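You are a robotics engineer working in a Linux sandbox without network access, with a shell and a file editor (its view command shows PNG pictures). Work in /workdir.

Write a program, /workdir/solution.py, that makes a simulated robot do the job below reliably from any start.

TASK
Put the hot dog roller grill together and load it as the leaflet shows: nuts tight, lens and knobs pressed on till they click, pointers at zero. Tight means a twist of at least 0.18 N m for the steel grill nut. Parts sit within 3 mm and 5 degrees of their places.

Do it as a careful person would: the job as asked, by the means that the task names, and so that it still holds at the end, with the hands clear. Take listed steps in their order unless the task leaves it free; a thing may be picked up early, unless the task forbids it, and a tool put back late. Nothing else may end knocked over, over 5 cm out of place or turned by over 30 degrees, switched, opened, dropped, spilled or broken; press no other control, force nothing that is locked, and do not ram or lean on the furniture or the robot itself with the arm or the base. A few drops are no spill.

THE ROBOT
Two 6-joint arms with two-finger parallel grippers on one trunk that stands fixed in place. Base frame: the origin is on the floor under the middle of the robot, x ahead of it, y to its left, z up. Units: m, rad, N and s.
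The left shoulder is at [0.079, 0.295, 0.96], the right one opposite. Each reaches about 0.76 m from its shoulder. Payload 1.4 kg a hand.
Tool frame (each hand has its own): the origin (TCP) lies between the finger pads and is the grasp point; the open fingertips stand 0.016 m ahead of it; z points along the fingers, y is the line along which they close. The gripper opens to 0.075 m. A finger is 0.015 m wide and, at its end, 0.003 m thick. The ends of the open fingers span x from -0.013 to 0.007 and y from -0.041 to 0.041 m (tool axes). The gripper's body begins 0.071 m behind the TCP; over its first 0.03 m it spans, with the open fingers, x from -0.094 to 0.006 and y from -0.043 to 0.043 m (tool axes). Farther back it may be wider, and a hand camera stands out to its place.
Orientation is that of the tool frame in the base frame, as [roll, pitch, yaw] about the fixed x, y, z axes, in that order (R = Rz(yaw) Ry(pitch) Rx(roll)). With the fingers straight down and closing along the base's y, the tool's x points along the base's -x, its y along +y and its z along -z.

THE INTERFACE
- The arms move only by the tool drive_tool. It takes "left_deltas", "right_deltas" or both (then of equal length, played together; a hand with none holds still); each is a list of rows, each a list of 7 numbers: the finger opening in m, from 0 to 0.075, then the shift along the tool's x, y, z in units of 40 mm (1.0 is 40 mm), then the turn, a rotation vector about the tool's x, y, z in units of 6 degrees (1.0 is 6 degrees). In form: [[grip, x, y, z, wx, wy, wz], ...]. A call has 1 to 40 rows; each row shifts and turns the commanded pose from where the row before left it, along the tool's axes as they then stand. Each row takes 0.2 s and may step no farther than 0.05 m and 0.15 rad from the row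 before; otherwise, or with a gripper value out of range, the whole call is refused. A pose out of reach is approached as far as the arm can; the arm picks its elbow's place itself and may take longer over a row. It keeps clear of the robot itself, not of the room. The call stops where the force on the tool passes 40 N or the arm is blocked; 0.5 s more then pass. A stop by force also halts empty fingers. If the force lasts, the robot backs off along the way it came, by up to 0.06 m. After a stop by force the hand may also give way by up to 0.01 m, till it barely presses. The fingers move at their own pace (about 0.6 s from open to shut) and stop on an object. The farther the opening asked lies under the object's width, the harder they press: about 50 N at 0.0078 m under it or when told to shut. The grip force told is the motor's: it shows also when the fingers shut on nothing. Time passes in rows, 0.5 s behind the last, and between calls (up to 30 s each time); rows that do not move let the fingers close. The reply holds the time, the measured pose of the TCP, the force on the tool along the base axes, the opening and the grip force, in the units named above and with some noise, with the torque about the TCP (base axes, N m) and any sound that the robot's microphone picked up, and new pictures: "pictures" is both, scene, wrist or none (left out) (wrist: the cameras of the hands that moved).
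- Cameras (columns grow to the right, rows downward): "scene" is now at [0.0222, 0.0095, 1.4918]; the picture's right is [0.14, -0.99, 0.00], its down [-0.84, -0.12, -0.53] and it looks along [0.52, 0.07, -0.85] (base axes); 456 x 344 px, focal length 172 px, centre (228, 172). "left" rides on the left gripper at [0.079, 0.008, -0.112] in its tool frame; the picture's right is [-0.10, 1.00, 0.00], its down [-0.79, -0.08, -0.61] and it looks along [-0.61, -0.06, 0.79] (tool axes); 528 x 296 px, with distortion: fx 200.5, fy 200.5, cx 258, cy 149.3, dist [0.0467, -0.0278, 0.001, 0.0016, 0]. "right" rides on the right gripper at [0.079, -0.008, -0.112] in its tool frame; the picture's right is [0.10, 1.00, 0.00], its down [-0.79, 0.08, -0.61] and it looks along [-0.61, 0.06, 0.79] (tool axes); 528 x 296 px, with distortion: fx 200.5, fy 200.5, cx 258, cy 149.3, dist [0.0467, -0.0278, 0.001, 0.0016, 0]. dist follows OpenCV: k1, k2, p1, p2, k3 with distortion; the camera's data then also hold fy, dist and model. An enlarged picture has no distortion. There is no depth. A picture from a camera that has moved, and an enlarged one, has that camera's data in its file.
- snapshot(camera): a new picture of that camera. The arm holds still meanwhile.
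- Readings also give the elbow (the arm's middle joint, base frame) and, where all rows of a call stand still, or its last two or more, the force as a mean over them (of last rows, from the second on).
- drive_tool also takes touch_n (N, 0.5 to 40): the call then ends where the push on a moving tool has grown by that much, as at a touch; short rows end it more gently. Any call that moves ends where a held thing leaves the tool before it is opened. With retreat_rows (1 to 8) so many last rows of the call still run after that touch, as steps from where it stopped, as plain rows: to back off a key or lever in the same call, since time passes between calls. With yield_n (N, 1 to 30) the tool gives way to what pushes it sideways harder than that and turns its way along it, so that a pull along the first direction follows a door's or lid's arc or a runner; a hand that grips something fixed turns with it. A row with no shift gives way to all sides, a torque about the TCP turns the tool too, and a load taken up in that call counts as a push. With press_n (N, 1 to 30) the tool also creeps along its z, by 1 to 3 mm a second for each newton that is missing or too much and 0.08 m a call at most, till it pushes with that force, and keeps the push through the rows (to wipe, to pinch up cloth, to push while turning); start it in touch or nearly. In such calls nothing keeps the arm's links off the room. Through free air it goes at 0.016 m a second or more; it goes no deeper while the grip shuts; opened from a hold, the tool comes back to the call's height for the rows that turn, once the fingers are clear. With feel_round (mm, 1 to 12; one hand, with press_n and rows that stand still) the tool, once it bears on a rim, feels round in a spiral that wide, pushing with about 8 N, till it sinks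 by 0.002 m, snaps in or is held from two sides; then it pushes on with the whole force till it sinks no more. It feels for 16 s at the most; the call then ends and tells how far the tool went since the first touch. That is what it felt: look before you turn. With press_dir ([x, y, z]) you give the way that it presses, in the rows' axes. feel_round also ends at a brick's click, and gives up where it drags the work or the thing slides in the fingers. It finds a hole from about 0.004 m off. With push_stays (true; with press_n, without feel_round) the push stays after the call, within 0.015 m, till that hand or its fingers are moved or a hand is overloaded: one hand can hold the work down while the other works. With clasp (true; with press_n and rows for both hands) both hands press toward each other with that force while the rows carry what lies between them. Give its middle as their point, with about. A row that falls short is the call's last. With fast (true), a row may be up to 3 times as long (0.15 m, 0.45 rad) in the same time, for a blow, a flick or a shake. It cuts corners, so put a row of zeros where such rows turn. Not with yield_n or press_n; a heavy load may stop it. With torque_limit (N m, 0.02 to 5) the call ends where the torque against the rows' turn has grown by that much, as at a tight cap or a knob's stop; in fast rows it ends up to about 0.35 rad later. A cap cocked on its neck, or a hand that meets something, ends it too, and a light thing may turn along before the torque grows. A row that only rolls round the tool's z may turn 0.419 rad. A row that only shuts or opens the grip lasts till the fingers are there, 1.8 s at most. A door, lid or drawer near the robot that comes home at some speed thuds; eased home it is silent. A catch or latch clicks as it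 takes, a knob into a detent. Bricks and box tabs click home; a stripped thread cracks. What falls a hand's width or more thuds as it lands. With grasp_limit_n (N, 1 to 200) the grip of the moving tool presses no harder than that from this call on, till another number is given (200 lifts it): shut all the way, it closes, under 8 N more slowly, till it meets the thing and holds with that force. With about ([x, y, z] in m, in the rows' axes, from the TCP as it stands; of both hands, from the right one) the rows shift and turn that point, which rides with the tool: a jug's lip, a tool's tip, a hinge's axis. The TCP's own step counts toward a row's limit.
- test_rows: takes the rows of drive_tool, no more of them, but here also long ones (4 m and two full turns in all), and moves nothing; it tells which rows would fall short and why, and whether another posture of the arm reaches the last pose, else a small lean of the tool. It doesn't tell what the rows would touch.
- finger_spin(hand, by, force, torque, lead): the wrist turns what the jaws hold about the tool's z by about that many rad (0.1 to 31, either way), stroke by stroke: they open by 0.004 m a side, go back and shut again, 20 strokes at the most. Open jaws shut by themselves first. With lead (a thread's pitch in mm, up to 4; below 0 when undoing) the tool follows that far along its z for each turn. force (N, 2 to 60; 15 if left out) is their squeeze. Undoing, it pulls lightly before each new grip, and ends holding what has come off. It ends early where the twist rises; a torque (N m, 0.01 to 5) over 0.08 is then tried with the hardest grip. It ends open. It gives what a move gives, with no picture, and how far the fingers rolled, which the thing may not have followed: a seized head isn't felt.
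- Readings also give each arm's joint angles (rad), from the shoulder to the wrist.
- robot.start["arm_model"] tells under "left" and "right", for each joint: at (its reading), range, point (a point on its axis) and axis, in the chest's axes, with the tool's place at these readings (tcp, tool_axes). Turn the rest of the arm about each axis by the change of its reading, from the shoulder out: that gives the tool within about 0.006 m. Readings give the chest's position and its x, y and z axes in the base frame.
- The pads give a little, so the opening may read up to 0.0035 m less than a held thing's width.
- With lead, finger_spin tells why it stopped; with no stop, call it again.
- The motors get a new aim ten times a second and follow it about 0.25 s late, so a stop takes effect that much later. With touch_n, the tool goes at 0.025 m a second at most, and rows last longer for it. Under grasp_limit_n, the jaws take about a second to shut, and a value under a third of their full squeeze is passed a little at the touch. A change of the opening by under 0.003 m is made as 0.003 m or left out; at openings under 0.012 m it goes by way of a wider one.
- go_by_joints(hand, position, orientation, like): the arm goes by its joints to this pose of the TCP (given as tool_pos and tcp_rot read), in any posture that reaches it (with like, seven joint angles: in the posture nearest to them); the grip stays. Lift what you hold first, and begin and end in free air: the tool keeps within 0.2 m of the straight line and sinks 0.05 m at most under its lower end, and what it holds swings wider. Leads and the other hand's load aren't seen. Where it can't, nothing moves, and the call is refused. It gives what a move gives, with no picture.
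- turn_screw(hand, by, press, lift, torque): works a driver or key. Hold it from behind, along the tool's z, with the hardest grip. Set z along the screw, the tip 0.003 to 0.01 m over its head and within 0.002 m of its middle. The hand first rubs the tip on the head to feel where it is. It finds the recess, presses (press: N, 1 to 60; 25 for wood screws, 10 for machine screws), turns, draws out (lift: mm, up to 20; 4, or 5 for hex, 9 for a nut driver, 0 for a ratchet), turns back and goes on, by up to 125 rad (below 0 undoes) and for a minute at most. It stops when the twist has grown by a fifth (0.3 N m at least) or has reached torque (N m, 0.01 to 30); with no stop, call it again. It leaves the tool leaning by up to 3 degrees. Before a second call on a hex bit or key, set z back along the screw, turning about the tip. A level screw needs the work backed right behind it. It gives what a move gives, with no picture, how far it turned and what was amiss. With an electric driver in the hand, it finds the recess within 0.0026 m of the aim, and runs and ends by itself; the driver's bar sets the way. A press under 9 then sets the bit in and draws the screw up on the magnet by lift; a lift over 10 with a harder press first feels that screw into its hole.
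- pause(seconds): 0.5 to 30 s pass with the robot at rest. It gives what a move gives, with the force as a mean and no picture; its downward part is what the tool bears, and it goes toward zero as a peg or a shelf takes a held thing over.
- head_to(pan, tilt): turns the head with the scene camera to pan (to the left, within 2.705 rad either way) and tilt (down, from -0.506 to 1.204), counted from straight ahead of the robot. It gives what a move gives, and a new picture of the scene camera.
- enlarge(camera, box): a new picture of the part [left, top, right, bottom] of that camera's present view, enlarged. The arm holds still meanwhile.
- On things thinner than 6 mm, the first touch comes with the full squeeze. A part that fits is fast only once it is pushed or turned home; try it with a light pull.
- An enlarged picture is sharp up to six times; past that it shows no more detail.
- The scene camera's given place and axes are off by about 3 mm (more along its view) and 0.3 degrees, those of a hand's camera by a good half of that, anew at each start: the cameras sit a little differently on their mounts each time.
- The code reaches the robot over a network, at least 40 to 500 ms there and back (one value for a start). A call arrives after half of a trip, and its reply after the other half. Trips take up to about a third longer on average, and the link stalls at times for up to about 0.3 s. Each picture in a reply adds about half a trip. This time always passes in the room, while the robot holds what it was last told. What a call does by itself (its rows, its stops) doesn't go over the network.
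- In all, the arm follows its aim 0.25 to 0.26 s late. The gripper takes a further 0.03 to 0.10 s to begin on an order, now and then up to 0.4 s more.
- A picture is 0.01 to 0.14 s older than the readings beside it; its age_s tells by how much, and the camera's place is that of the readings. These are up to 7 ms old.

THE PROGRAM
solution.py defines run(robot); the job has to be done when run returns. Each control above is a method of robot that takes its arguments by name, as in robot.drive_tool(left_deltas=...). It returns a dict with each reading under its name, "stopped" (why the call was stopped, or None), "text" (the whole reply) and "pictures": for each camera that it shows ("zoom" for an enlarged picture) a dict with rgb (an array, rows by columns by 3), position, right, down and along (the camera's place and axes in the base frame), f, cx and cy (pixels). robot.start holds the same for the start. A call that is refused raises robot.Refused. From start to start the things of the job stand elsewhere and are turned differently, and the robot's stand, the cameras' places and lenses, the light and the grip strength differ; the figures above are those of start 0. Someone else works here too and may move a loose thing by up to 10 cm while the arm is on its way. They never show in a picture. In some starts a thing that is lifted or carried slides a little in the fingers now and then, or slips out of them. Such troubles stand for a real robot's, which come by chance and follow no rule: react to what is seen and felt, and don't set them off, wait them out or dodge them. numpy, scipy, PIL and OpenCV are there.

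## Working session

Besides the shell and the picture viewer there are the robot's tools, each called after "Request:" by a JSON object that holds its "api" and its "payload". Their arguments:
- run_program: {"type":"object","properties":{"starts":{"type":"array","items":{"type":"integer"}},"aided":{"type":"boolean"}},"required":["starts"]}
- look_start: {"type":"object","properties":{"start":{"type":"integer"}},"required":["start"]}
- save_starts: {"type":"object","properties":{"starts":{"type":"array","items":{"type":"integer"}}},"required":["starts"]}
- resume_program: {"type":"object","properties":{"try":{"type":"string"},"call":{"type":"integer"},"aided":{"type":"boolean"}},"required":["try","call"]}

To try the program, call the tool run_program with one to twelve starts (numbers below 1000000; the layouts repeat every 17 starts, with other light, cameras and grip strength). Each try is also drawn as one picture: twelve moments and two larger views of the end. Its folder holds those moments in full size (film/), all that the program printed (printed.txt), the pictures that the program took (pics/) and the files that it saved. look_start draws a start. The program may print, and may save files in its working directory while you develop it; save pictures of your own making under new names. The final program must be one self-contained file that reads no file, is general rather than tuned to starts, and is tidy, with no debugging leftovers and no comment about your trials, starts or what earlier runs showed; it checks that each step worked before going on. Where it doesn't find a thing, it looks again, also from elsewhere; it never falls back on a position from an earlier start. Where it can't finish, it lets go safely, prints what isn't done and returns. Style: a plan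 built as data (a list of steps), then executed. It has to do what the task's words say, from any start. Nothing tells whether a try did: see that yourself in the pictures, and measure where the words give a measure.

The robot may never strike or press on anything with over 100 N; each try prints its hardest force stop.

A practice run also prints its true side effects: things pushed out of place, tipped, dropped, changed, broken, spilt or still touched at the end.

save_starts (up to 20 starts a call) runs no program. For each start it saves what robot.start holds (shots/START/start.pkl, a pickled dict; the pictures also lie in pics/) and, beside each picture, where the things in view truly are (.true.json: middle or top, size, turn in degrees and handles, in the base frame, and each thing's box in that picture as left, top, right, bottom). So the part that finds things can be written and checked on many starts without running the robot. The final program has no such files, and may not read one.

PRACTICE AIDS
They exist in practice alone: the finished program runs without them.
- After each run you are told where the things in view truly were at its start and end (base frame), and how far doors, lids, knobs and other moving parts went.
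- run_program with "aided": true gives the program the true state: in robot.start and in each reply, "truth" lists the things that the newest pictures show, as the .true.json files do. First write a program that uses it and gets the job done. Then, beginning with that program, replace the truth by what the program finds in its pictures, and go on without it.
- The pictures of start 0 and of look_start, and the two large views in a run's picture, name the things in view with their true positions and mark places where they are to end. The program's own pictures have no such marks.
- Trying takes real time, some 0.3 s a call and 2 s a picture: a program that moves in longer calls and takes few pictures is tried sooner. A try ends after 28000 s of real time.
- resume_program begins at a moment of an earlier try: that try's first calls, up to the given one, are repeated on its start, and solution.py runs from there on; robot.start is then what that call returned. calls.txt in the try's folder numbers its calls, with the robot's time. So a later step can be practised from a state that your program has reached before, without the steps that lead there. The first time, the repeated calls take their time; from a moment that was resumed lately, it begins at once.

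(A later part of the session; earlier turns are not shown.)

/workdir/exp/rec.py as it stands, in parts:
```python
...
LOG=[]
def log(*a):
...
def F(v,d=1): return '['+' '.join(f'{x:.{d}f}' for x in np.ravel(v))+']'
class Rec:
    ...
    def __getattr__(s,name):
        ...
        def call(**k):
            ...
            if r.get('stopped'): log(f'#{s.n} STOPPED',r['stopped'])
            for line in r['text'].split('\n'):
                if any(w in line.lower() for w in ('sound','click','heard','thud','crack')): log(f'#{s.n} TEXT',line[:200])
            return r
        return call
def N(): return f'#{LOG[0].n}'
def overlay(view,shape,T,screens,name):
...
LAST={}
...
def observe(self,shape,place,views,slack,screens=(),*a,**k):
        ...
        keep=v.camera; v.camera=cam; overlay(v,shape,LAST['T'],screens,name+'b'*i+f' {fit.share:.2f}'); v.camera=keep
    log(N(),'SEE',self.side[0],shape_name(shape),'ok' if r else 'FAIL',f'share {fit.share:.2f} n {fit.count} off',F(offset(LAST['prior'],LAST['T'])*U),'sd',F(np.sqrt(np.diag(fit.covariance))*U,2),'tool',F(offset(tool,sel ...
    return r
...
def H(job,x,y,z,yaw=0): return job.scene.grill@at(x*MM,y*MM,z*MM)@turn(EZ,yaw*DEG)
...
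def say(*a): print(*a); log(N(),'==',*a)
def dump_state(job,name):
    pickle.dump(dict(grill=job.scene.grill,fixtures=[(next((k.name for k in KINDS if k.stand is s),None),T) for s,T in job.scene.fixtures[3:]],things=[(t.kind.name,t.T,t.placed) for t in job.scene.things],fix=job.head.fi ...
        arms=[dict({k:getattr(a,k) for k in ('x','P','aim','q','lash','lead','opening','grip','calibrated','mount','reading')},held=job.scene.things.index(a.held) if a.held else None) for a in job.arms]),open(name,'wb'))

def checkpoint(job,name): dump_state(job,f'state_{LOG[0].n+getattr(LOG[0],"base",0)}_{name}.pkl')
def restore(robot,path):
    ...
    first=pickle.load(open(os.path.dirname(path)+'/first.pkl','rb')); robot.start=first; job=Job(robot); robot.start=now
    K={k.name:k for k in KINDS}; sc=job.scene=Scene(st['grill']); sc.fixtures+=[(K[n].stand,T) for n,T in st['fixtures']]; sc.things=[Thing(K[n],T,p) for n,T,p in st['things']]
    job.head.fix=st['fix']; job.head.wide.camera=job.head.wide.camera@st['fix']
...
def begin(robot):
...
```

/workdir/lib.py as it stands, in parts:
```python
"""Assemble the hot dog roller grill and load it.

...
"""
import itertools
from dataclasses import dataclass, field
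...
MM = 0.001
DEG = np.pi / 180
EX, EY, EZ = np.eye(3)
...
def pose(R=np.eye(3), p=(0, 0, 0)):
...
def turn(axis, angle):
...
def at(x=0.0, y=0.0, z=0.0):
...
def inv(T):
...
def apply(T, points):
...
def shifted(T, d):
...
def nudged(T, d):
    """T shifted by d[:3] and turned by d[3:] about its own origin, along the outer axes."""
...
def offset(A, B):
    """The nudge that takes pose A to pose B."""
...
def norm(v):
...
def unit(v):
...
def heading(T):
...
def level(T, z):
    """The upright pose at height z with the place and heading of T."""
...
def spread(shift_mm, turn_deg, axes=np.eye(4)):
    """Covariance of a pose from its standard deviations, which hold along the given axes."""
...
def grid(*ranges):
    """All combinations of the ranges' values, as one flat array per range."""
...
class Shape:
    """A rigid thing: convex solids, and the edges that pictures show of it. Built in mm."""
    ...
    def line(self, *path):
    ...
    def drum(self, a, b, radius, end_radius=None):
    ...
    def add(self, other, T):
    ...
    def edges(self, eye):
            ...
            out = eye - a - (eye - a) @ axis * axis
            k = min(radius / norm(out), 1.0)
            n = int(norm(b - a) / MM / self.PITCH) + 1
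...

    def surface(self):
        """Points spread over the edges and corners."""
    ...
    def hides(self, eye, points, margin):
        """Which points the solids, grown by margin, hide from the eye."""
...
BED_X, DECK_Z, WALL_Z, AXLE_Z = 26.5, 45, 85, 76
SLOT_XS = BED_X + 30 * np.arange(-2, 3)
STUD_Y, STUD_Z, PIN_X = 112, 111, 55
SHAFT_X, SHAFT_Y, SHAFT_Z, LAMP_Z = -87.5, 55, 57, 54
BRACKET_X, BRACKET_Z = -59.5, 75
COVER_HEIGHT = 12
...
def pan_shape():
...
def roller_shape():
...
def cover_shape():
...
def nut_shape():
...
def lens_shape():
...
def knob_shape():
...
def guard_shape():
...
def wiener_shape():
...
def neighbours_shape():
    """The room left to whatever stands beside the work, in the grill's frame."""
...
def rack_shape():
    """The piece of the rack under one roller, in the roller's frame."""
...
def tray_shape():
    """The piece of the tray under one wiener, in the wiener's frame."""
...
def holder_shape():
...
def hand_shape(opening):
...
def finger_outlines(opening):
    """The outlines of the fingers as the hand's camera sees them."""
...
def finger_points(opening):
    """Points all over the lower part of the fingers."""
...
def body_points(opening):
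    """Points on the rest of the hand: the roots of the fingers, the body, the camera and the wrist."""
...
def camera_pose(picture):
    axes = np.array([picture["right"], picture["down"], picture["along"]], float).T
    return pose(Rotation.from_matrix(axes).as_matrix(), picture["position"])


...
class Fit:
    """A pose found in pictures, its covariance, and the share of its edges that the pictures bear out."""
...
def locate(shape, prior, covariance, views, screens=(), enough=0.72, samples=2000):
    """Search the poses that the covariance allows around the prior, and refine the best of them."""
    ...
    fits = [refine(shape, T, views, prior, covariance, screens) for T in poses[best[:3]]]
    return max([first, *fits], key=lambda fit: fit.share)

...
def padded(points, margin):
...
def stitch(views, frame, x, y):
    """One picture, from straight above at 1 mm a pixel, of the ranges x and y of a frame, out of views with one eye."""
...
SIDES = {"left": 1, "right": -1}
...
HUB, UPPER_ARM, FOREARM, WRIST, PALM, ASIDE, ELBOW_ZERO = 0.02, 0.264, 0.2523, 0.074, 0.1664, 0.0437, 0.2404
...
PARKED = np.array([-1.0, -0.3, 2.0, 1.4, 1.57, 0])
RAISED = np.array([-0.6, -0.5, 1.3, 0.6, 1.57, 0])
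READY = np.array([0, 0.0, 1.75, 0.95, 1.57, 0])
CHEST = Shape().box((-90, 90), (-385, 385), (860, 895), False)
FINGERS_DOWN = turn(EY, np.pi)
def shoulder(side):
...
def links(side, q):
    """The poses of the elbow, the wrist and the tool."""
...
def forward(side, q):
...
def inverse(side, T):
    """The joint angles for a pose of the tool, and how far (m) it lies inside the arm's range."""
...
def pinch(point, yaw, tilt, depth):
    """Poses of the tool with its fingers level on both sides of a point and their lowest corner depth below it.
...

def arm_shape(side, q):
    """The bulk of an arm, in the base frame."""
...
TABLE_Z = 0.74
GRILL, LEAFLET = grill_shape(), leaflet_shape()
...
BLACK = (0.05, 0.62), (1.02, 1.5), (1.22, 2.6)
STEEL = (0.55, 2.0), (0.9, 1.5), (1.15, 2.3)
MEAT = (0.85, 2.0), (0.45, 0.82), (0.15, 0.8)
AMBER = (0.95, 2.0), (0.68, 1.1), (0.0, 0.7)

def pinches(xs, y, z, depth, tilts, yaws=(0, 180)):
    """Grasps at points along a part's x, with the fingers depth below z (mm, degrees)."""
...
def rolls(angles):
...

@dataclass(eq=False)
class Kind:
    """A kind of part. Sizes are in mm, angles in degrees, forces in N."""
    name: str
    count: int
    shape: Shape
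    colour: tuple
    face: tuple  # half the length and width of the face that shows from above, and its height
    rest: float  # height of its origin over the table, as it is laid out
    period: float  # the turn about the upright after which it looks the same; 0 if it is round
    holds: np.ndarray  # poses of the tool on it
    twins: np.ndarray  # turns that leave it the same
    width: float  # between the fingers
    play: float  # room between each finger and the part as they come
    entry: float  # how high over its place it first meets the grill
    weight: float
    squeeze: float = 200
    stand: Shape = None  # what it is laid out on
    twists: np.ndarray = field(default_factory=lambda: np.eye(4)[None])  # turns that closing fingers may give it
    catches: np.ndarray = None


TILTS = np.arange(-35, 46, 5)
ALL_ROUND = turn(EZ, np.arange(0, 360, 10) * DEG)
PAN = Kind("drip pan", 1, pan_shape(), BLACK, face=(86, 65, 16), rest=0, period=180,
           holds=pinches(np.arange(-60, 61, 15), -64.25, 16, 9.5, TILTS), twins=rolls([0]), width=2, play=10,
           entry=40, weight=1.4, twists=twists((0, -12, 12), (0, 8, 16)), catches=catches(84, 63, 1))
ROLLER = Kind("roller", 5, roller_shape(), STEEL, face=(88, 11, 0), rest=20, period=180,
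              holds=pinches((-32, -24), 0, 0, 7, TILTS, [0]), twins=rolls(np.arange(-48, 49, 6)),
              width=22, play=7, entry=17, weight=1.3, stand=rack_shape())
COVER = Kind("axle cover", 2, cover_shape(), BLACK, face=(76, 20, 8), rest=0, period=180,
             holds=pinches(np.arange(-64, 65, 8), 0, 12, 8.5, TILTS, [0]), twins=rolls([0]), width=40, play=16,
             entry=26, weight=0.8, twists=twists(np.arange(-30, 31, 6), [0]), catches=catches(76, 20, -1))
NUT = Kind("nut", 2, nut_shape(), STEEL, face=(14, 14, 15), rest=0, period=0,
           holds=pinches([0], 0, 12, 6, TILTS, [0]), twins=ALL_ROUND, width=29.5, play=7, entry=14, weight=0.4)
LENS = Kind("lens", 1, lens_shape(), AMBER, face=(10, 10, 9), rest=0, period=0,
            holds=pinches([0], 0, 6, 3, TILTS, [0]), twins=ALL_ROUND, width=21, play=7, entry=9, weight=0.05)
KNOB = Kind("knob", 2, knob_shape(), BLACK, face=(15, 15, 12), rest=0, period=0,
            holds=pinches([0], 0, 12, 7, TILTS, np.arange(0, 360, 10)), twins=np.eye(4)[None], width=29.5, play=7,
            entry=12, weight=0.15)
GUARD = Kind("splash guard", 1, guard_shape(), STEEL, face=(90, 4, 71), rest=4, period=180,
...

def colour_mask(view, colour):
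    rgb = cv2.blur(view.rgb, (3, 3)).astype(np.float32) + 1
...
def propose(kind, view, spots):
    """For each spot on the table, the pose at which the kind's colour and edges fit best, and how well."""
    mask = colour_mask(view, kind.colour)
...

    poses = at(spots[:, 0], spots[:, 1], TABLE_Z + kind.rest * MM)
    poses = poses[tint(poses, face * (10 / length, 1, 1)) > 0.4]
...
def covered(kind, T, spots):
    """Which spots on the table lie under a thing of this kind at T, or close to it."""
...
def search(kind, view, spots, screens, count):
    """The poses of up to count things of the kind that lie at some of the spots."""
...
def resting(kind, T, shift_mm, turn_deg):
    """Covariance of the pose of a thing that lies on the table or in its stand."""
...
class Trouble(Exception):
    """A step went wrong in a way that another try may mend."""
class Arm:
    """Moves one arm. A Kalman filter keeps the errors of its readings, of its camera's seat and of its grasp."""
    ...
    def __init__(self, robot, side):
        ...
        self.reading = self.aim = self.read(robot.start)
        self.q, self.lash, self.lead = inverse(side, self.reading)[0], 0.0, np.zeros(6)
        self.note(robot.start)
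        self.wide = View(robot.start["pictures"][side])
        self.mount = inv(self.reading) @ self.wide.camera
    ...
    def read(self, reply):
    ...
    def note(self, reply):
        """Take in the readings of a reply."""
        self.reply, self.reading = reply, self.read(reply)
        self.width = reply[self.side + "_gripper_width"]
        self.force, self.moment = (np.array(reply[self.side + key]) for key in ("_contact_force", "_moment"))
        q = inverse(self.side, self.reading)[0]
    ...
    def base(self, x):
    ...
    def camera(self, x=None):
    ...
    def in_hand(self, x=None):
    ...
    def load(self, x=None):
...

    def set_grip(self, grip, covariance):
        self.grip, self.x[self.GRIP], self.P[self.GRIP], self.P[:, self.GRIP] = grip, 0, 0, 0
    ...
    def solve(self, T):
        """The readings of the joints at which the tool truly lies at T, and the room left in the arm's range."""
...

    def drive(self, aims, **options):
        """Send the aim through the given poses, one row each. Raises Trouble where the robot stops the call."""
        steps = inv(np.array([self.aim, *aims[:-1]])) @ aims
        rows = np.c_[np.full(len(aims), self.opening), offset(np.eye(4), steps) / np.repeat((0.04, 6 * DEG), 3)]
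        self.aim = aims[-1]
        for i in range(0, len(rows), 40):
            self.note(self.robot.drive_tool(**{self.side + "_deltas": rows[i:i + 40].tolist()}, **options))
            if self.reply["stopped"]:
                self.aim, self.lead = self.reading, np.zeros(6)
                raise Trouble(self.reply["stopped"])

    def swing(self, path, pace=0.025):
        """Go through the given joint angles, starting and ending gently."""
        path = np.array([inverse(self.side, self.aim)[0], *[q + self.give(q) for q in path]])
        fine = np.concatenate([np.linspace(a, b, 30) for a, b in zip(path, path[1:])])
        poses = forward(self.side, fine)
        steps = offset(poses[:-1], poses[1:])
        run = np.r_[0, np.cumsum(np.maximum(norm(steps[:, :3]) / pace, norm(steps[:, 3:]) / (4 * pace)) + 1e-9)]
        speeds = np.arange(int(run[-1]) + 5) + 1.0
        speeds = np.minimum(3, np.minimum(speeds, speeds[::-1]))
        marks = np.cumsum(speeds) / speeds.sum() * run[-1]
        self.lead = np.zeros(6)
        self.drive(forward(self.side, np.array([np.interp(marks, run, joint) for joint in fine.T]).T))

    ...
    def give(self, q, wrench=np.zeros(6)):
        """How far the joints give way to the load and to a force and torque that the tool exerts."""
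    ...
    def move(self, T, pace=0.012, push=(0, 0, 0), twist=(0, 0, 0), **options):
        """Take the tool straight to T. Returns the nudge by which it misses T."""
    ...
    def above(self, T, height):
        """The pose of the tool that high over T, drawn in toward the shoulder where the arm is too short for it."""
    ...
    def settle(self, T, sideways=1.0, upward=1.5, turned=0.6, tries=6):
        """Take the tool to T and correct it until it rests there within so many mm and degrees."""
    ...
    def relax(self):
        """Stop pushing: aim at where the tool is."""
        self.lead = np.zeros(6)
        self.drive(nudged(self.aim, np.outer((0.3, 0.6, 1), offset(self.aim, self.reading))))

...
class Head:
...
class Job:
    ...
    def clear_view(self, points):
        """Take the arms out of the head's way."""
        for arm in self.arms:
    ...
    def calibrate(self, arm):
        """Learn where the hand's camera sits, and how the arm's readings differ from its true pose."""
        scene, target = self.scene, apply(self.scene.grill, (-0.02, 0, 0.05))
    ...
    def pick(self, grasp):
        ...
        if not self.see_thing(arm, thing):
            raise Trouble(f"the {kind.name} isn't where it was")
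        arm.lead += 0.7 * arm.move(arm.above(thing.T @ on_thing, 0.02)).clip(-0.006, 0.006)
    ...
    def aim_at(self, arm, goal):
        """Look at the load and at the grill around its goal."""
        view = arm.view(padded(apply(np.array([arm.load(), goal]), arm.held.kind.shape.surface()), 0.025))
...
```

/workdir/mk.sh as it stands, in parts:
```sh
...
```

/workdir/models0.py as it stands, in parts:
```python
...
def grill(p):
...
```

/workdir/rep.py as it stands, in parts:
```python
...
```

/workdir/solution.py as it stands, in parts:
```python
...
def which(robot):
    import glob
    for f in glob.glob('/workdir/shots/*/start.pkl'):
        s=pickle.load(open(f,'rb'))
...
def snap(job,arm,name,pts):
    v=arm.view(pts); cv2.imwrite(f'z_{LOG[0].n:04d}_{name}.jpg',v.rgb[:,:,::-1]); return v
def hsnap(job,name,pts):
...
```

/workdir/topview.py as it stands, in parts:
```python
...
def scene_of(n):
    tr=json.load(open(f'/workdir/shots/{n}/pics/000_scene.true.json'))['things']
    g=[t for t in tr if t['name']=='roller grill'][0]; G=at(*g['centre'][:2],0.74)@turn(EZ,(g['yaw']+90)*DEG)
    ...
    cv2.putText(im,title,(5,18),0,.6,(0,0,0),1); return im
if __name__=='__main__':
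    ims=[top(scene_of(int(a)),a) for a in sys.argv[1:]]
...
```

View /workdir/v/m.png

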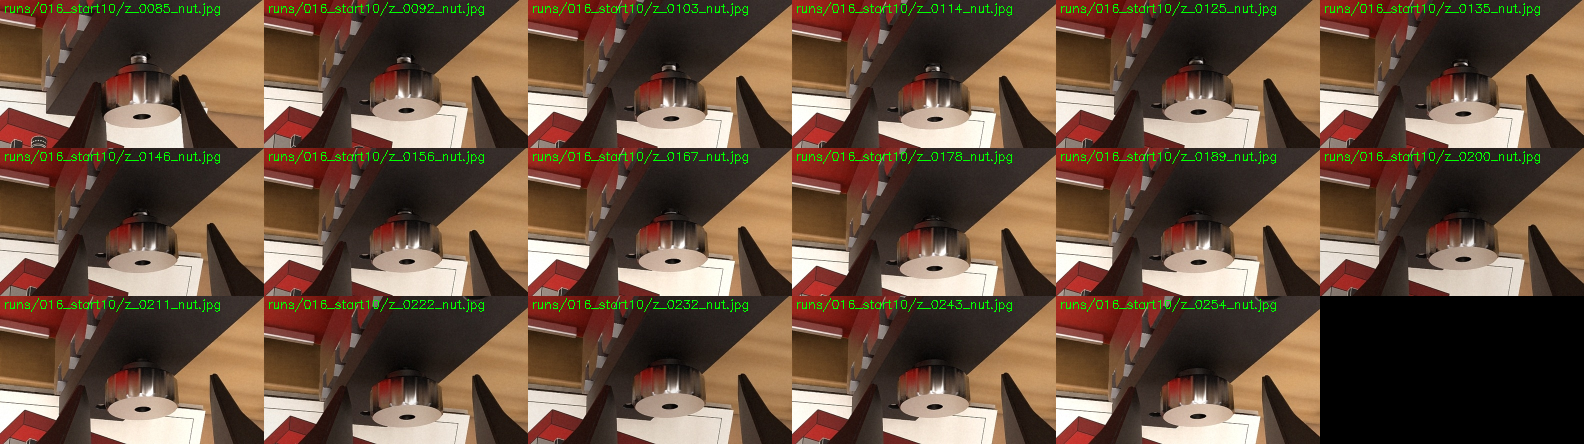

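```bash
cd /workdir && grep -E "^#(4[1-5]) " runs/016_start11/trace.txt | sed 's/way.*miss/miss/; s/lead.*F/F/' | cut -c1-150; grep -E "^#(5[0-5]|7[6-9]|8[01]|12[1-6]) " runs/016_start7/trace.txt | sed 's/way.*miss/miss/; s/lead.*F/F/'| cut -c1-150; python3 rep.py 016_start7 52 53 | cut -c1-330;  grep -E "SEE" runs/016_start7/trace.txt | grep -v grill | cut -c1-140; sed -n '/grasp splash/,$p' runs/016_start7/trace.txt | grep "mv\|jaws" | sed 's/way.*miss/miss/; s/lead.*F/F/'| cut -c1-150
```

```text
#41   mv l miss [0.6 0.8 2.0 0.2 -0.2 0.1] F [-0.8 0.4 8.6] M [0.01 -0.02 0.02] w 19.8 push [-0.0 -0.0 -10.0]
#42   mv l miss [0.5 0.9 2.6 0.2 -0.2 0.0] F [0.4 -1.0 12.6] M [0.01 0.02 0.00] w 19.8 push [-0.0 -0.0 -13.0]
#43 TEXT heard: snap
#43   mv l miss [0.6 0.8 4.3 0.2 -0.2 0.0] F [0.2 -1.1 15.4] M [0.14 0.06 -0.01] w 19.8 push [-0.0 -0.0 -16.0]
#44   mv l miss [1.9 -0.3 5.2 -0.1 -0.4 0.0] F [-0.8 0.2 17.9] M [0.06 -0.10 -0.06] w 19.8 push [-0.0 -0.0 -19.0]
#45   mv l miss [1.8 -0.5 5.9 -0.1 -0.4 0.1] F [0.0 -1.0 19.7] M [0.04 -0.08 -0.04] w 19.8 push [-0.0 -0.0 -22.0]
#50   mv l miss [2.9 -3.0 6.0 -0.7 -0.5 -0.3] F [-0.8 -0.5 25.6] M [-0.04 0.02 -0.02] w 19.5 push [-0.0 -0.0 -28.0]
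#50 == lens h [8.8 5.3 1.2 1.3 0.9 0.4 -0.1 -1.0 -1.4 -2.5 -3.5 -4.9 -6.0]
#53 TEXT heard: snap
#53  jaws l 26.0 -> 25.8 f 1 moved [0.0 0.4 -0.4 0.1 -0.0 0.0] F [-0.6 -0.6 2.9]
#54   mv l miss [1.5 -0.7 4.8 -0.2 -0.5 0.1] F [-1.7 1.9 0.5] M [-0.01 0.04 0.02] w 25.5
#55 SEE l lens ok share 0.53 n 41 off [7.3 -5.2 2.5 -0.3 -0.4 0.0] sd [0.88 0.40 0.95 0.36 0.36 0.21] tool [-1.8 1.2 -2.4 0.3 0.4 -0.0] 0.2s
#55 == [-85.5 -0.4 39.0] yaw -19.7
#55 grasp knob left cost 3.1 tilt 10 [-167.1 63.5 0.0] yaw -168.8
#76   mv l miss [0.4 -0.6 -1.0 -0.0 -0.1 -0.1] F [1.2 -1.0 8.4] M [0.03 0.00 0.00] w 28.2 push [-0.0 -0.0 -7.0]
#77   mv l miss [1.1 -0.6 0.2 -0.2 -0.2 0.0] F [-2.7 0.7 10.4] M [0.02 -0.03 -0.01] w 28.2 push [-0.0 -0.0 -10.0]
#78   mv l miss [0.9 -0.8 0.6 -0.3 -0.2 0.0] F [-1.4 1.1 14.0] M [0.05 -0.07 -0.03] w 28.2 push [-0.0 -0.0 -13.0]
#79 TEXT heard: snap
#79   mv l miss [1.1 -1.3 1.7 -0.4 -0.1 0.1] F [-0.8 -1.1 14.8] M [0.16 0.04 -0.01] w 28.2 push [-0.0 -0.0 -16.0]
#80   mv l miss [1.3 -1.4 2.2 -0.4 -0.2 0.2] F [-0.3 -0.9 19.0] M [0.09 0.03 0.03] w 28.2 push [-0.0 -0.0 -19.0]
#81   mv l miss [2.3 -1.9 3.7 -0.6 -0.4 0.2] F [0.2 -0.4 22.3] M [0.17 0.01 0.04] w 28.2 push [-0.0 -0.0 -22.0]
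#121   mv r miss [1.1 1.1 -0.2 0.2 -0.1 -0.0] F [-0.4 0.7 10.1] M [-0.08 0.02 -0.02] w 28.2 push [-0.0 -0.0 -10.0]
#122   mv r miss [1.3 1.4 0.6 0.4 -0.3 -0.1] F [-2.0 -0.4 12.7] M [-0.05 -0.04 -0.02] w 28.2 push [-0.0 -0.0 -13.0]
#123   mv r miss [1.7 1.5 1.3 0.4 -0.3 -0.1] F [-1.1 -0.5 14.7] M [-0.03 -0.01 0.02] w 28.2 push [-0.0 -0.0 -16.0]
#124 TEXT heard: snap
#124   mv r miss [2.2 1.3 2.8 0.6 -0.2 0.0] F [1.3 1.8 19.5] M [-0.26 0.28 0.04] w 28.2 push [-0.0 -0.0 -19.0]
#125   mv r miss [2.8 1.5 3.6 0.7 -0.3 -0.0] F [-0.9 1.2 21.2] M [-0.23 0.26 0.00] w 28.2 push [-0.0 -0.0 -22.0]
#126   mv r miss [4.1 2.3 5.5 0.9 -0.7 0.1] F [-1.0 0.8 23.0] M [-0.02 -0.02 -0.02] w 28.2 push [-0.0 -0.0 -25.0]
52 drive_tool {'left_deltas': 3}
    t: 72.7 | left_tool_pos: [0.4802, 0.0138, 0.8043] | left_tcp_rot: [-3.11, 0.278, 2.803] | left_contact_force: [1.5, -0.9, 2.0] | left_moment: [0.02, 0.05, -0.05] | left_gripper_width: 0.0195 | left_gripper_force: 56.5 | right_tool_pos: [0.1468, -0.4347, 0.9984] | right_tcp_rot: [-3.14, 0.044, 2.145] | right_contact_force: [-
53 drive_tool {'left_deltas': 1, 'grasp_limit_n': 200}
    t: 73.8 | left_tool_pos: [0.4808, 0.015, 0.8039] | left_tcp_rot: [-3.112, 0.278, 2.805] | left_contact_force: [-0.6, -0.6, 2.9] | left_mean force: [-0.16, -0.09, 2.27] | left_moment: [0.0, 0.02, 0.0] | left_gripper_width: 0.0258 | left_gripper_force: 0.7 | right_tool_pos: [0.1468, -0.4347, 0.9984] | right_tcp_rot: [-3.14, 0.
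#15 SEE l fingers ok share 0.76 n 125 off [-1.0 0.9 3.5 0.1 -0.2 -0.0] sd [0.20 0.14 0.22 0.14 0.21 0.28] tool [-0.0 0.0 -0.0 -0.0 0.0 0.0] 
#23 SEE l lens ok share 0.83 n 74 off [1.0 0.7 -0.8 0.0 0.0 0.0] sd [0.29 0.06 0.41 0.34 0.37 0.20] tool [0.1 -0.4 0.7 -0.0 -0.0 -0.0] 0.0s
#28 SEE l lens ok share 0.80 n 39 off [-1.1 -0.3 1.9 0.1 -0.5 0.0] sd [0.47 0.22 0.35 1.40 2.29 1.51] tool [-0.1 0.0 0.1 -0.0 -0.0 0.0] 0.0s
#30 SEE l lens ok share 0.69 n 22 off [-0.1 0.1 0.1 -0.1 -0.1 0.0] sd [0.43 0.29 0.33 1.55 2.17 1.51] tool [-0.0 0.0 0.0 0.0 0.0 0.0] 0.2s
#33 SEE l lens ok share 0.72 n 29 off [-0.1 0.1 0.1 0.1 0.4 0.0] sd [0.41 0.28 0.29 1.53 2.09 1.51] tool [-0.0 0.0 0.0 0.0 0.0 -0.0] 0.0s
#55 SEE l lens ok share 0.53 n 41 off [7.3 -5.2 2.5 -0.3 -0.4 0.0] sd [0.88 0.40 0.95 0.36 0.36 0.21] tool [-1.8 1.2 -2.4 0.3 0.4 -0.0] 0.2s
#57 SEE l knob ok share 0.59 n 231 off [-3.0 1.6 1.7 -0.3 0.2 -2.1] sd [0.09 0.21 0.28 0.23 0.24 0.79] tool [0.3 0.3 -1.4 0.1 -0.1 -0.0] 0.3
#64 SEE l knob ok share 0.64 n 188 off [-0.2 -1.1 -0.0 -0.2 -0.1 -0.5] sd [0.12 0.22 0.19 0.21 0.31 0.80] tool [0.0 -0.0 -0.0 -0.0 -0.0 -0.0
#66 SEE l knob ok share 0.63 n 108 off [0.0 0.0 -0.0 0.0 -0.0 0.0] sd [0.14 0.20 0.19 0.21 0.28 0.74] tool [0.0 -0.0 -0.0 -0.0 -0.0 0.0] 0.2
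#69 SEE l knob ok share 0.65 n 118 off [0.0 0.0 -0.0 0.0 -0.0 0.0] sd [0.13 0.18 0.17 0.19 0.26 0.68] tool [0.0 0.0 -0.0 0.0 -0.0 0.0] 0.2s
#88 SEE l knob ok share 0.31 n 187 off [4.6 2.1 1.0 0.1 -0.3 -0.4] sd [0.19 0.53 0.64 0.34 0.31 0.98] tool [-1.0 -0.1 -0.9 0.0 0.2 -0.0] 0.3
#91 SEE r fingers ok share 0.77 n 124 off [-0.5 1.5 2.1 0.1 -0.1 0.0] sd [0.19 0.14 0.24 0.15 0.21 0.29] tool [-0.0 0.0 0.0 0.0 0.0 0.0] 0.0
#99 SEE r knob ok share 0.70 n 228 off [-3.0 0.5 1.0 0.3 0.1 5.7] sd [0.07 0.22 0.27 0.22 0.21 0.68] tool [0.3 -0.5 -0.8 -0.1 -0.0 -0.0] 0.3
#107 SEE r knob ok share 0.73 n 194 off [-0.1 0.7 -0.3 0.6 0.0 0.1] sd [0.11 0.21 0.19 0.18 0.27 0.73] tool [0.0 0.0 -0.0 0.0 -0.0 0.0] 0.0s
#109 SEE r knob ok share 0.64 n 111 off [0.0 -0.1 -0.0 -0.0 -0.0 0.1] sd [0.13 0.18 0.19 0.18 0.25 0.68] tool [-0.0 0.0 -0.0 0.0 0.0 0.0] 0.
#113 SEE r knob ok share 0.71 n 123 off [0.0 -0.0 -0.0 -0.0 -0.0 0.1] sd [0.11 0.17 0.17 0.16 0.23 0.63] tool [0.0 -0.0 -0.0 -0.0 -0.0 0.0] 
#132 SEE r knob ok share 0.33 n 185 off [4.1 -1.6 1.0 -0.1 -0.2 -0.4] sd [0.21 0.60 0.79 0.34 0.32 1.01] tool [-0.8 0.1 -0.9 -0.0 0.2 0.0] 0
#134 SEE r guard ok share 0.84 n 168 off [1.4 -3.5 0.5 -0.5 -0.1 0.1] sd [2.18 0.51 0.67 0.41 0.33 0.06] tool [-0.6 1.1 -0.6 0.3 0.1 0.0] 0.
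#140 SEE r guard ok share 0.63 n 194 off [0.4 -1.2 -0.2 -1.1 0.4 -0.1] sd [0.58 0.11 0.74 0.17 0.39 0.10] tool [-0.1 -0.2 0.0 -0.1 -0.0 0.1]
#142 SEE r guard ok share 0.52 n 178 off [-0.1 0.0 -0.2 -0.0 0.0 -0.0] sd [0.09 0.53 0.68 0.38 0.12 0.08] tool [-0.0 0.0 -0.0 0.0 0.0 -0.0] 
#147 SEE r guard ok share 0.55 n 178 off [-0.1 0.0 -0.1 -0.0 0.0 -0.0] sd [0.09 0.51 0.64 0.37 0.11 0.08] tool [-0.0 0.0 -0.0 -0.0 0.0 -0.0]
#135   mv r miss [1.6 -1.0 -2.2 -0.1 -0.1 0.2] F [0.3 0.2 0.8] M [0.02 0.03 0.02] w 30.3
#136   mv r miss [-0.1 0.2 -2.3 -0.0 0.4 -0.0] F [1.0 -0.3 0.4] M [-0.01 0.03 -0.02] w 30.3
#137   mv r miss [1.0 0.4 0.5 -0.0 -0.0 0.1] F [0.2 -0.2 0.4] M [-0.01 0.06 0.01] w 30.3
#138  jaws r 0.0 -> 5.4 f 56 moved [1.2 -0.9 0.7 -0.2 -0.3 -0.1] F [-0.2 0.7 0.0]
#139   mv r miss [-0.1 -0.3 5.4 0.1 -0.4 -0.0] F [-0.1 -0.1 -2.6] M [0.02 -0.03 -0.02] w 5.4
#143   mv r miss [-0.5 1.5 -0.7 0.1 -0.2 0.4] F [-2.8 -1.2 -1.1] M [-0.03 -0.02 -0.02] w 5.1
#144   mv r miss [-0.4 1.2 3.2 0.1 -0.2 0.3] F [1.6 0.4 -0.8] M [-0.01 0.05 0.02] w 5.1
#145   mv r miss [0.2 0.8 2.8 0.1 -0.1 0.3] F [0.2 -0.1 -0.5] M [0.00 0.00 -0.03] w 5.1
#146   mv r miss [-1.5 -0.8 -5.4 -0.2 0.6 -0.2] F [-1.3 -0.9 -1.4] M [-0.02 -0.03 -0.01] w 5.1
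#148   mv r miss [0.1 0.1 -0.2 0.1 0.1 -0.2] F [-1.6 0.3 -1.1] M [-0.03 0.00 -0.02] w 5.1
#149   mv r miss [0.2 -0.2 -1.1 0.1 0.1 -0.3] F [1.7 1.0 -0.8] M [0.02 -0.01 -0.02] w 5.1 push [0.0 0.0 0.0]
#150   mv r miss [0.2 -0.2 1.3 -0.1 0.4 -0.2] F [3.1 -0.5 -0.3] M [-0.04 -0.05 -0.05] w 5.1 push [-0.0 -0.0 -0.0]
#151   mv r miss [0.6 0.1 -1.4 -0.2 0.5 -0.3] F [2.1 1.4 -1.7] M [-0.04 -0.02 0.01] w 5.1 push [-0.0 -0.0 -0.0]
#152   mv r miss [0.5 0.0 -1.7 -0.2 0.5 -0.3] F [1.6 0.7 -0.8] M [0.03 0.01 0.01] w 5.1 push [-0.0 -0.0 -0.0]
#153   mv r miss [0.0 -0.0 -3.8 -0.2 0.6 -0.2] F [0.4 -0.6 -0.1] M [0.02 -0.02 -0.01] w 5.1 push [-0.0 -0.0 -0.0]
#154   mv r miss [0.2 -0.0 -2.1 -0.1 0.3 -0.1] F [1.4 0.9 2.6] M [-0.22 0.02 0.02] w 5.1 push [-0.0 -0.0 -1.2]
#155   mv r miss [0.3 0.0 -1.8 0.0 0.2 -0.2] F [1.0 0.4 3.6] M [-0.04 -0.02 -0.01] w 5.1 push [-0.0 -0.0 -2.4]
#156   mv r miss [0.6 -0.1 -1.5 0.1 0.2 -0.2] F [2.4 1.7 4.8] M [-0.27 0.05 0.05] w 5.1 push [-0.0 -0.0 -3.6]
#157   mv r miss [1.0 0.1 -0.6 0.1 0.2 -0.2] F [-1.6 0.3 2.7] M [0.09 -0.02 -0.03] w 5.1 push [-0.0 -0.0 -4.8]
#159  jaws r 11.0 -> 11.1 f 0 moved [-0.4 -1.1 -1.0 -0.4 0.2 -0.0] F [-0.9 0.6 0.4]
#160   mv r miss [1.7 0.7 4.6 0.3 -0.5 0.0] F [-2.9 -1.2 -0.1] M [0.02 0.01 -0.01] w 11.1
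```

```bash
cd /workdir && cp -r src src_ctx3 && python3 - <<'EOF'
def sub(path,a,b):
    s=open(path).read(); assert s.count(a)==1,(path,a,s.count(a)); open(path,'w').write(s.replace(a,b))
# shapes
sub('src/b_shape.py','k = min(radius / norm(out), 1.0)','k = radius / max(norm(out), radius)')
sub('src/e_kinematics.py',open('src/e_kinematics.py').read().split('def arm_shape')[1],'''(side, q, opening=0.075):
    """The bulk of an arm, in the base frame."""
    elbow, wrist, tool = links(side, q)
    joints = np.array([shoulder(side) - 0.03 * EZ, shoulder(side), elbow[:3, 3], wrist[:3, 3],
                       apply(tool, (-ASIDE, 0, -0.14))]) / MM
    s = Shape().add(hand_shape(opening).drum((0, 0, -115), (100, 0, -115), 30), tool)
    for a, b in zip(joints, joints[1:]):
        s.drum(a - 25 * unit(b - a), b + 25 * unit(b - a), 50)
    return s


''')
# vision: prior penalty in the choice
sub('src/d_vision.py','''    return max([first, *fits], key=lambda fit: fit.share)''','''    whiten = np.linalg.inv(root)
    return max([first, *fits], key=lambda fit: fit.share - 0.003 * norm(whiten @ offset(prior, fit.T)) ** 2)''')
# kinds
s=open('src/f_kinds.py').read()
a=s.index('@dataclass(eq=False)\nclass Kind'); b=s.index('def colour_mask')
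s=s[:a]+'''@dataclass(eq=False)
class Kind:
    """A kind of part. Sizes are in mm, angles in degrees, forces in N."""
    name: str
    count: int
    shape: Shape
    colour: tuple
    face: tuple  # half the length and width of the face that shows from above, and its height
    period: float  # the turn about the upright after which it looks the same; 0 if it is round
    holds: np.ndarray  # poses of the tool on it
    twins: np.ndarray  # turns that leave it the same
    width: float  # between the fingers
    play: float  # room between each finger and the part as they come
    entry: float  # how high over its place it first meets the grill
    weight: float
    proud: float = 0  # how high over its place it rests until it is fastened
    squeeze: float = 200
    stand: Shape = None  # what it is laid out on
    rest: float = 0  # height of its origin over the table, as it is laid out
    twists: np.ndarray = field(default_factory=lambda: np.eye(4)[None])  # turns that closing fingers may give it
    catches: np.ndarray = ()


TILTS = np.r_[-30:10:10, 10:46:5]
ALL_ROUND = turn(EZ, np.arange(0, 360, 10) * DEG)
PAN = Kind("drip pan", 1, pan_shape(), BLACK, face=(86, 65, 16), period=180,
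           holds=np.r_[pinches(np.arange(-75, 76, 15), -64.25, 16, 9.5, TILTS, (0, 180)),
                       turn(EZ, 90 * DEG) @ pinches(np.arange(-54, 55, 18), -85.25, 16, 9.5, TILTS, (0, 180))],
           twins=rolls([0]), width=2, play=10, entry=40, weight=1.4, twists=twists((0, -12, 12), (0, 8, 16)),
           catches=catches(84, 63, 1))
ROLLER = Kind("roller", 5, roller_shape(), STEEL, face=(88, 11, 0), period=180,
              holds=pinches((-32, -24), 0, 0, 7, TILTS), twins=rolls(np.arange(-48, 49, 6)), width=22, play=7,
              entry=17, weight=1.3, stand=rack_shape(), rest=20)
COVER = Kind("axle cover", 2, cover_shape(), BLACK, face=(76, 20, 8), period=180,
             holds=pinches(np.arange(-68, 65, 8), 0, 12, 8.5, TILTS), twins=rolls([0]), width=40, play=16, entry=26,
             weight=0.8, twists=twists(np.arange(-30, 31, 6), [0]), catches=catches(76, 20, -1))
NUT = Kind("nut", 2, nut_shape(), STEEL, face=(14, 14, 15), period=0, holds=pinches([0], 0, 12, 6, TILTS),
           twins=ALL_ROUND, width=29.5, play=7, entry=14, weight=0.4, proud=6)
LENS = Kind("lens", 1, lens_shape(), AMBER, face=(10, 10, 9), period=0, holds=pinches([0], 0, 6, 2.5, TILTS),
            twins=ALL_ROUND, width=21, play=7, entry=9, weight=0.05, proud=1)
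KNOB = Kind("knob", 2, knob_shape(), BLACK, face=(15, 15, 12), period=0,
            holds=pinches([0], 0, 12, 7, TILTS, np.arange(0, 360, 10)), twins=np.eye(4)[None], width=29.5, play=7,
            entry=12, weight=0.15, proud=1.5)
GUARD = Kind("splash guard", 1, guard_shape(), STEEL, face=(90, 4, 71), period=180,
             holds=pinches(np.arange(-70, 71, 10), 0, 76, 13, TILTS), twins=rolls([0]), width=6, play=12, entry=30,
             weight=1.0, stand=holder_shape(), rest=4)
WIENER = Kind("wiener", 4, wiener_shape(), MEAT, face=(73, 10, 0), period=180,
              holds=pinches((-40, -20, -10), 0, 0, 5, TILTS), twins=rolls(np.arange(-42, 43, 6)), width=20, play=6,
              entry=2, weight=0.45, squeeze=4, stand=tray_shape(), rest=16)
KINDS = PAN, WIENER, COVER, ROLLER, NUT, KNOB, LENS, GUARD


'''+s[b:]
s=s.replace('def pinches(xs, y, z, depth, tilts, yaws=(0, 180)):','def pinches(xs, y, z, depth, tilts, yaws=(0,)):')
s=s.replace('poses = at(spots[:, 0], spots[:, 1], TABLE_Z + kind.rest * MM)','poses = shifted(pose(p=spots), kind.rest * MM * EZ)')
s=s.replace('"""For each spot on the table, the pose','"""For each spot that it may rest on, the pose')
open('src/f_kinds.py','w').write(s)
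# arm
s=open('src/g_arm.py').read()
a=s.index('    def drive(self'); b=s.index('    def swing(')
s=s[:a]+'''    def drive(self, aims, **options):
        """Send the aim through the given poses. Raises Trouble where the robot stops or the load is gone."""
        poses = [self.aim]
        for aim in aims:
            way = offset(poses[-1], aim)
            count = int(max(norm(way[:3]) / 0.045, norm(way[3:]) / 0.145)) + 1
            poses += list(nudged(poses[-1], np.outer(np.arange(1, count + 1) / count, way)))
        for i in range(0, len(poses) - 1, 40):
            part = np.array(poses[i:i + 41])
            steps = offset(np.eye(4), inv(part[:-1]) @ part[1:]) / np.repeat((0.04, 6 * DEG), 3)
            rows = np.c_[np.full(len(steps), self.opening), steps].tolist()
            self.note(self.robot.drive_tool(**{self.side + "_deltas": rows}, **options))
            self.aim = part[-1]
            if self.reply["stopped"]:
                self.aim, self.lead = self.reading, np.zeros(6)
                raise Trouble(self.reply["stopped"])
            if self.held and not self.grips(self.held.kind):
                raise Trouble(f"the {self.held.kind.name} is loose in the fingers")

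    def grips(self, kind):
        return max(0.8, kind.width - 5) < self.width / MM < kind.width + 4 and self.squeeze > 1

'''+s[b:]
s=s.replace('''        self.width = reply[self.side + "_gripper_width"]
''','''        self.width, self.squeeze = (reply[self.side + key] for key in ("_gripper_width", "_gripper_force"))
        self.sounds += str(reply.get("heard", ""))
''')
s=s.replace("inverse(side, self.reading)[0], 0.0, np.zeros(6)\n","inverse(side, self.reading)[0], 0.0, np.zeros(6)\n        self.sounds = \"\"\n")
s=s.replace('''        self.drive(nudged(self.aim, np.outer((0.3, 0.6, 1), offset(self.aim, self.reading))))''','''        way = offset(self.aim, forward(self.side, self.q + self.give(self.q)))
        self.drive(nudged(self.aim, np.outer((0.3, 0.6, 0.85, 1), way)))''')
s=s.replace('''    def set_grip(self, grip, covariance):''','''    def shape(self):
        return Shape().add(arm_shape(self.side, self.q + self.x[self.JOINTS], self.width), self.base(self.x))

    def set_grip(self, grip, covariance):''')
open('src/g_arm.py','w').write(s)
EOF
cat > src/i_scene.py <<'EOF'
# ---------------------------------------------------------------- the scene

NEIGHBOURS = neighbours_shape()


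@dataclass(eq=False)
class Thing:
    kind: Kind
    T: np.ndarray
    doubt: np.ndarray  # covariance of T
    placed: bool = False


class Scene:
    """Where everything is believed to be."""

    def __init__(self, grill):
        self.grill, self.things = grill, []
        self.fixtures = [(LEAFLET, grill), (NEIGHBOURS, grill)]

    def loose(self, kind):
        return [thing for thing in self.things if thing.kind is kind and not thing.placed]

    def solids(self, but=()):
        things = [(thing.kind.shape, thing.T) for thing in self.things if thing not in but]
        return [(GRILL, self.grill), *self.fixtures, *things]

    @contextmanager
    def supposing(self, thing, T, *shapes):
        """For a while, the thing lies at T and further shapes are in the way."""
        before = thing.T, self.fixtures
        thing.T, self.fixtures = T, self.fixtures + [(shape, np.eye(4)) for shape in shapes]
        try:
            yield
        finally:
            thing.T, self.fixtures = before

    def gap(self, points, most, but=()):
        """For each set of points, its least distance from the table and from all that stands on it."""
        flat = points.reshape(-1, 3)
        gaps = np.minimum(flat[:, 2] - TABLE_Z + MM, most)
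        for shape, T in self.solids(but):
            corners = apply(T, np.concatenate(shape.corners))
            near = np.flatnonzero(flat[:, 2] < corners[:, 2].max() + most)
            gaps[near] = np.minimum(gaps[near], shape.gap(apply(inv(T), flat[near]), most))
        return gaps.reshape(points.shape[:-1]).min(axis=-1, initial=most)

    def room(self, thing, poses, most):
        """The room beside a thing at each of many poses on the table."""
        return self.gap(apply(shifted(poses, most * EZ), thing.kind.shape.surface()), most, [thing])

    def clearance(self, arm, q, opening, most=0.008, but=()):
        """The room around the arm and what it holds, at each set of joint readings."""
        elbow, wrist, tool = (arm.base(arm.x) @ T for T in links(arm.side, q + arm.x[arm.JOINTS] + arm.x[arm.PLAY]))
        parts = [(apply(tool, finger_points(opening)), 0), (apply(tool, body_points(opening)), 0.008),
                 (np.linspace(elbow[:, :3, 3], wrist[:, :3, 3], 6, axis=1), 0.045)]
        if arm.held and arm.held not in but:
            parts.append((apply(tool @ arm.in_hand(), arm.held.kind.shape.surface()), 0))
        return np.min([self.gap(points, most + bulk, [arm.held, *but]) - bulk for points, bulk in parts], axis=0)

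    def spots(self, height=0.0, but=()):
        """Points at a height over the table, 3 mm apart, where nothing known stands."""
        spots = np.c_[tuple(grid(np.arange(-0.235, 0.3, 0.003), np.arange(-0.53, 0.53, 0.003), [height]))]
        probes = spots + 0.02 * EZ
        spots = apply(self.grill, spots[np.minimum(GRILL.gap(probes, 0.01), LEAFLET.gap(probes, 0.01)) > 0.005])
        for thing in self.things:
            spots = spots if thing in but else spots[~covered(thing.kind, thing.T, spots)]
        return spots

    def places(self, thing):
        """Poses on the table around a thing at which it would lie clear of all else."""
        x, y, yaw = grid(*[np.arange(-0.18, 0.181, 0.015)] * 2, np.arange(0, thing.kind.period or 1, 15) * DEG)
        places = at(x + thing.T[0, 3], y + thing.T[1, 3], TABLE_Z) @ turn(EZ, yaw)
        places = places[(inv(self.grill) @ places)[:, 0, 3] > thing.kind.face[0] * MM - 0.225]
        corners = apply(shifted(places, 0.008 * EZ), np.concatenate(thing.kind.shape.corners)[:8])
        places = places[self.gap(corners, 0.008, [thing]) > 0.006]
        return places[self.room(thing, places, 0.008) > 0.006]


# ---------------------------------------------------------------- planning

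def route(scene, arm, goal):
    """A way in joint space to the goal that draws the arm up and in as far as it needs to stay clear."""
    ends = np.array([arm.q, goal])
    drawn_in = (READY - ends) * (0, 1, 1, 1, 1, 0)
    best = None
    for shares in itertools.product((0, 0.2, 0.45, 0.8), repeat=2):
        if best and sum(shares) > best[0]:
            continue
        path = np.array([ends[0], *(ends + drawn_in * np.array(shares)[:, None]), ends[1]])
        q = np.concatenate([np.linspace(a, b, n, endpoint=False) for a, b, n in zip(path, path[1:], (4, 22, 4))])
        tools = forward(arm.side, np.r_[ends, q])[:, :3, 3]
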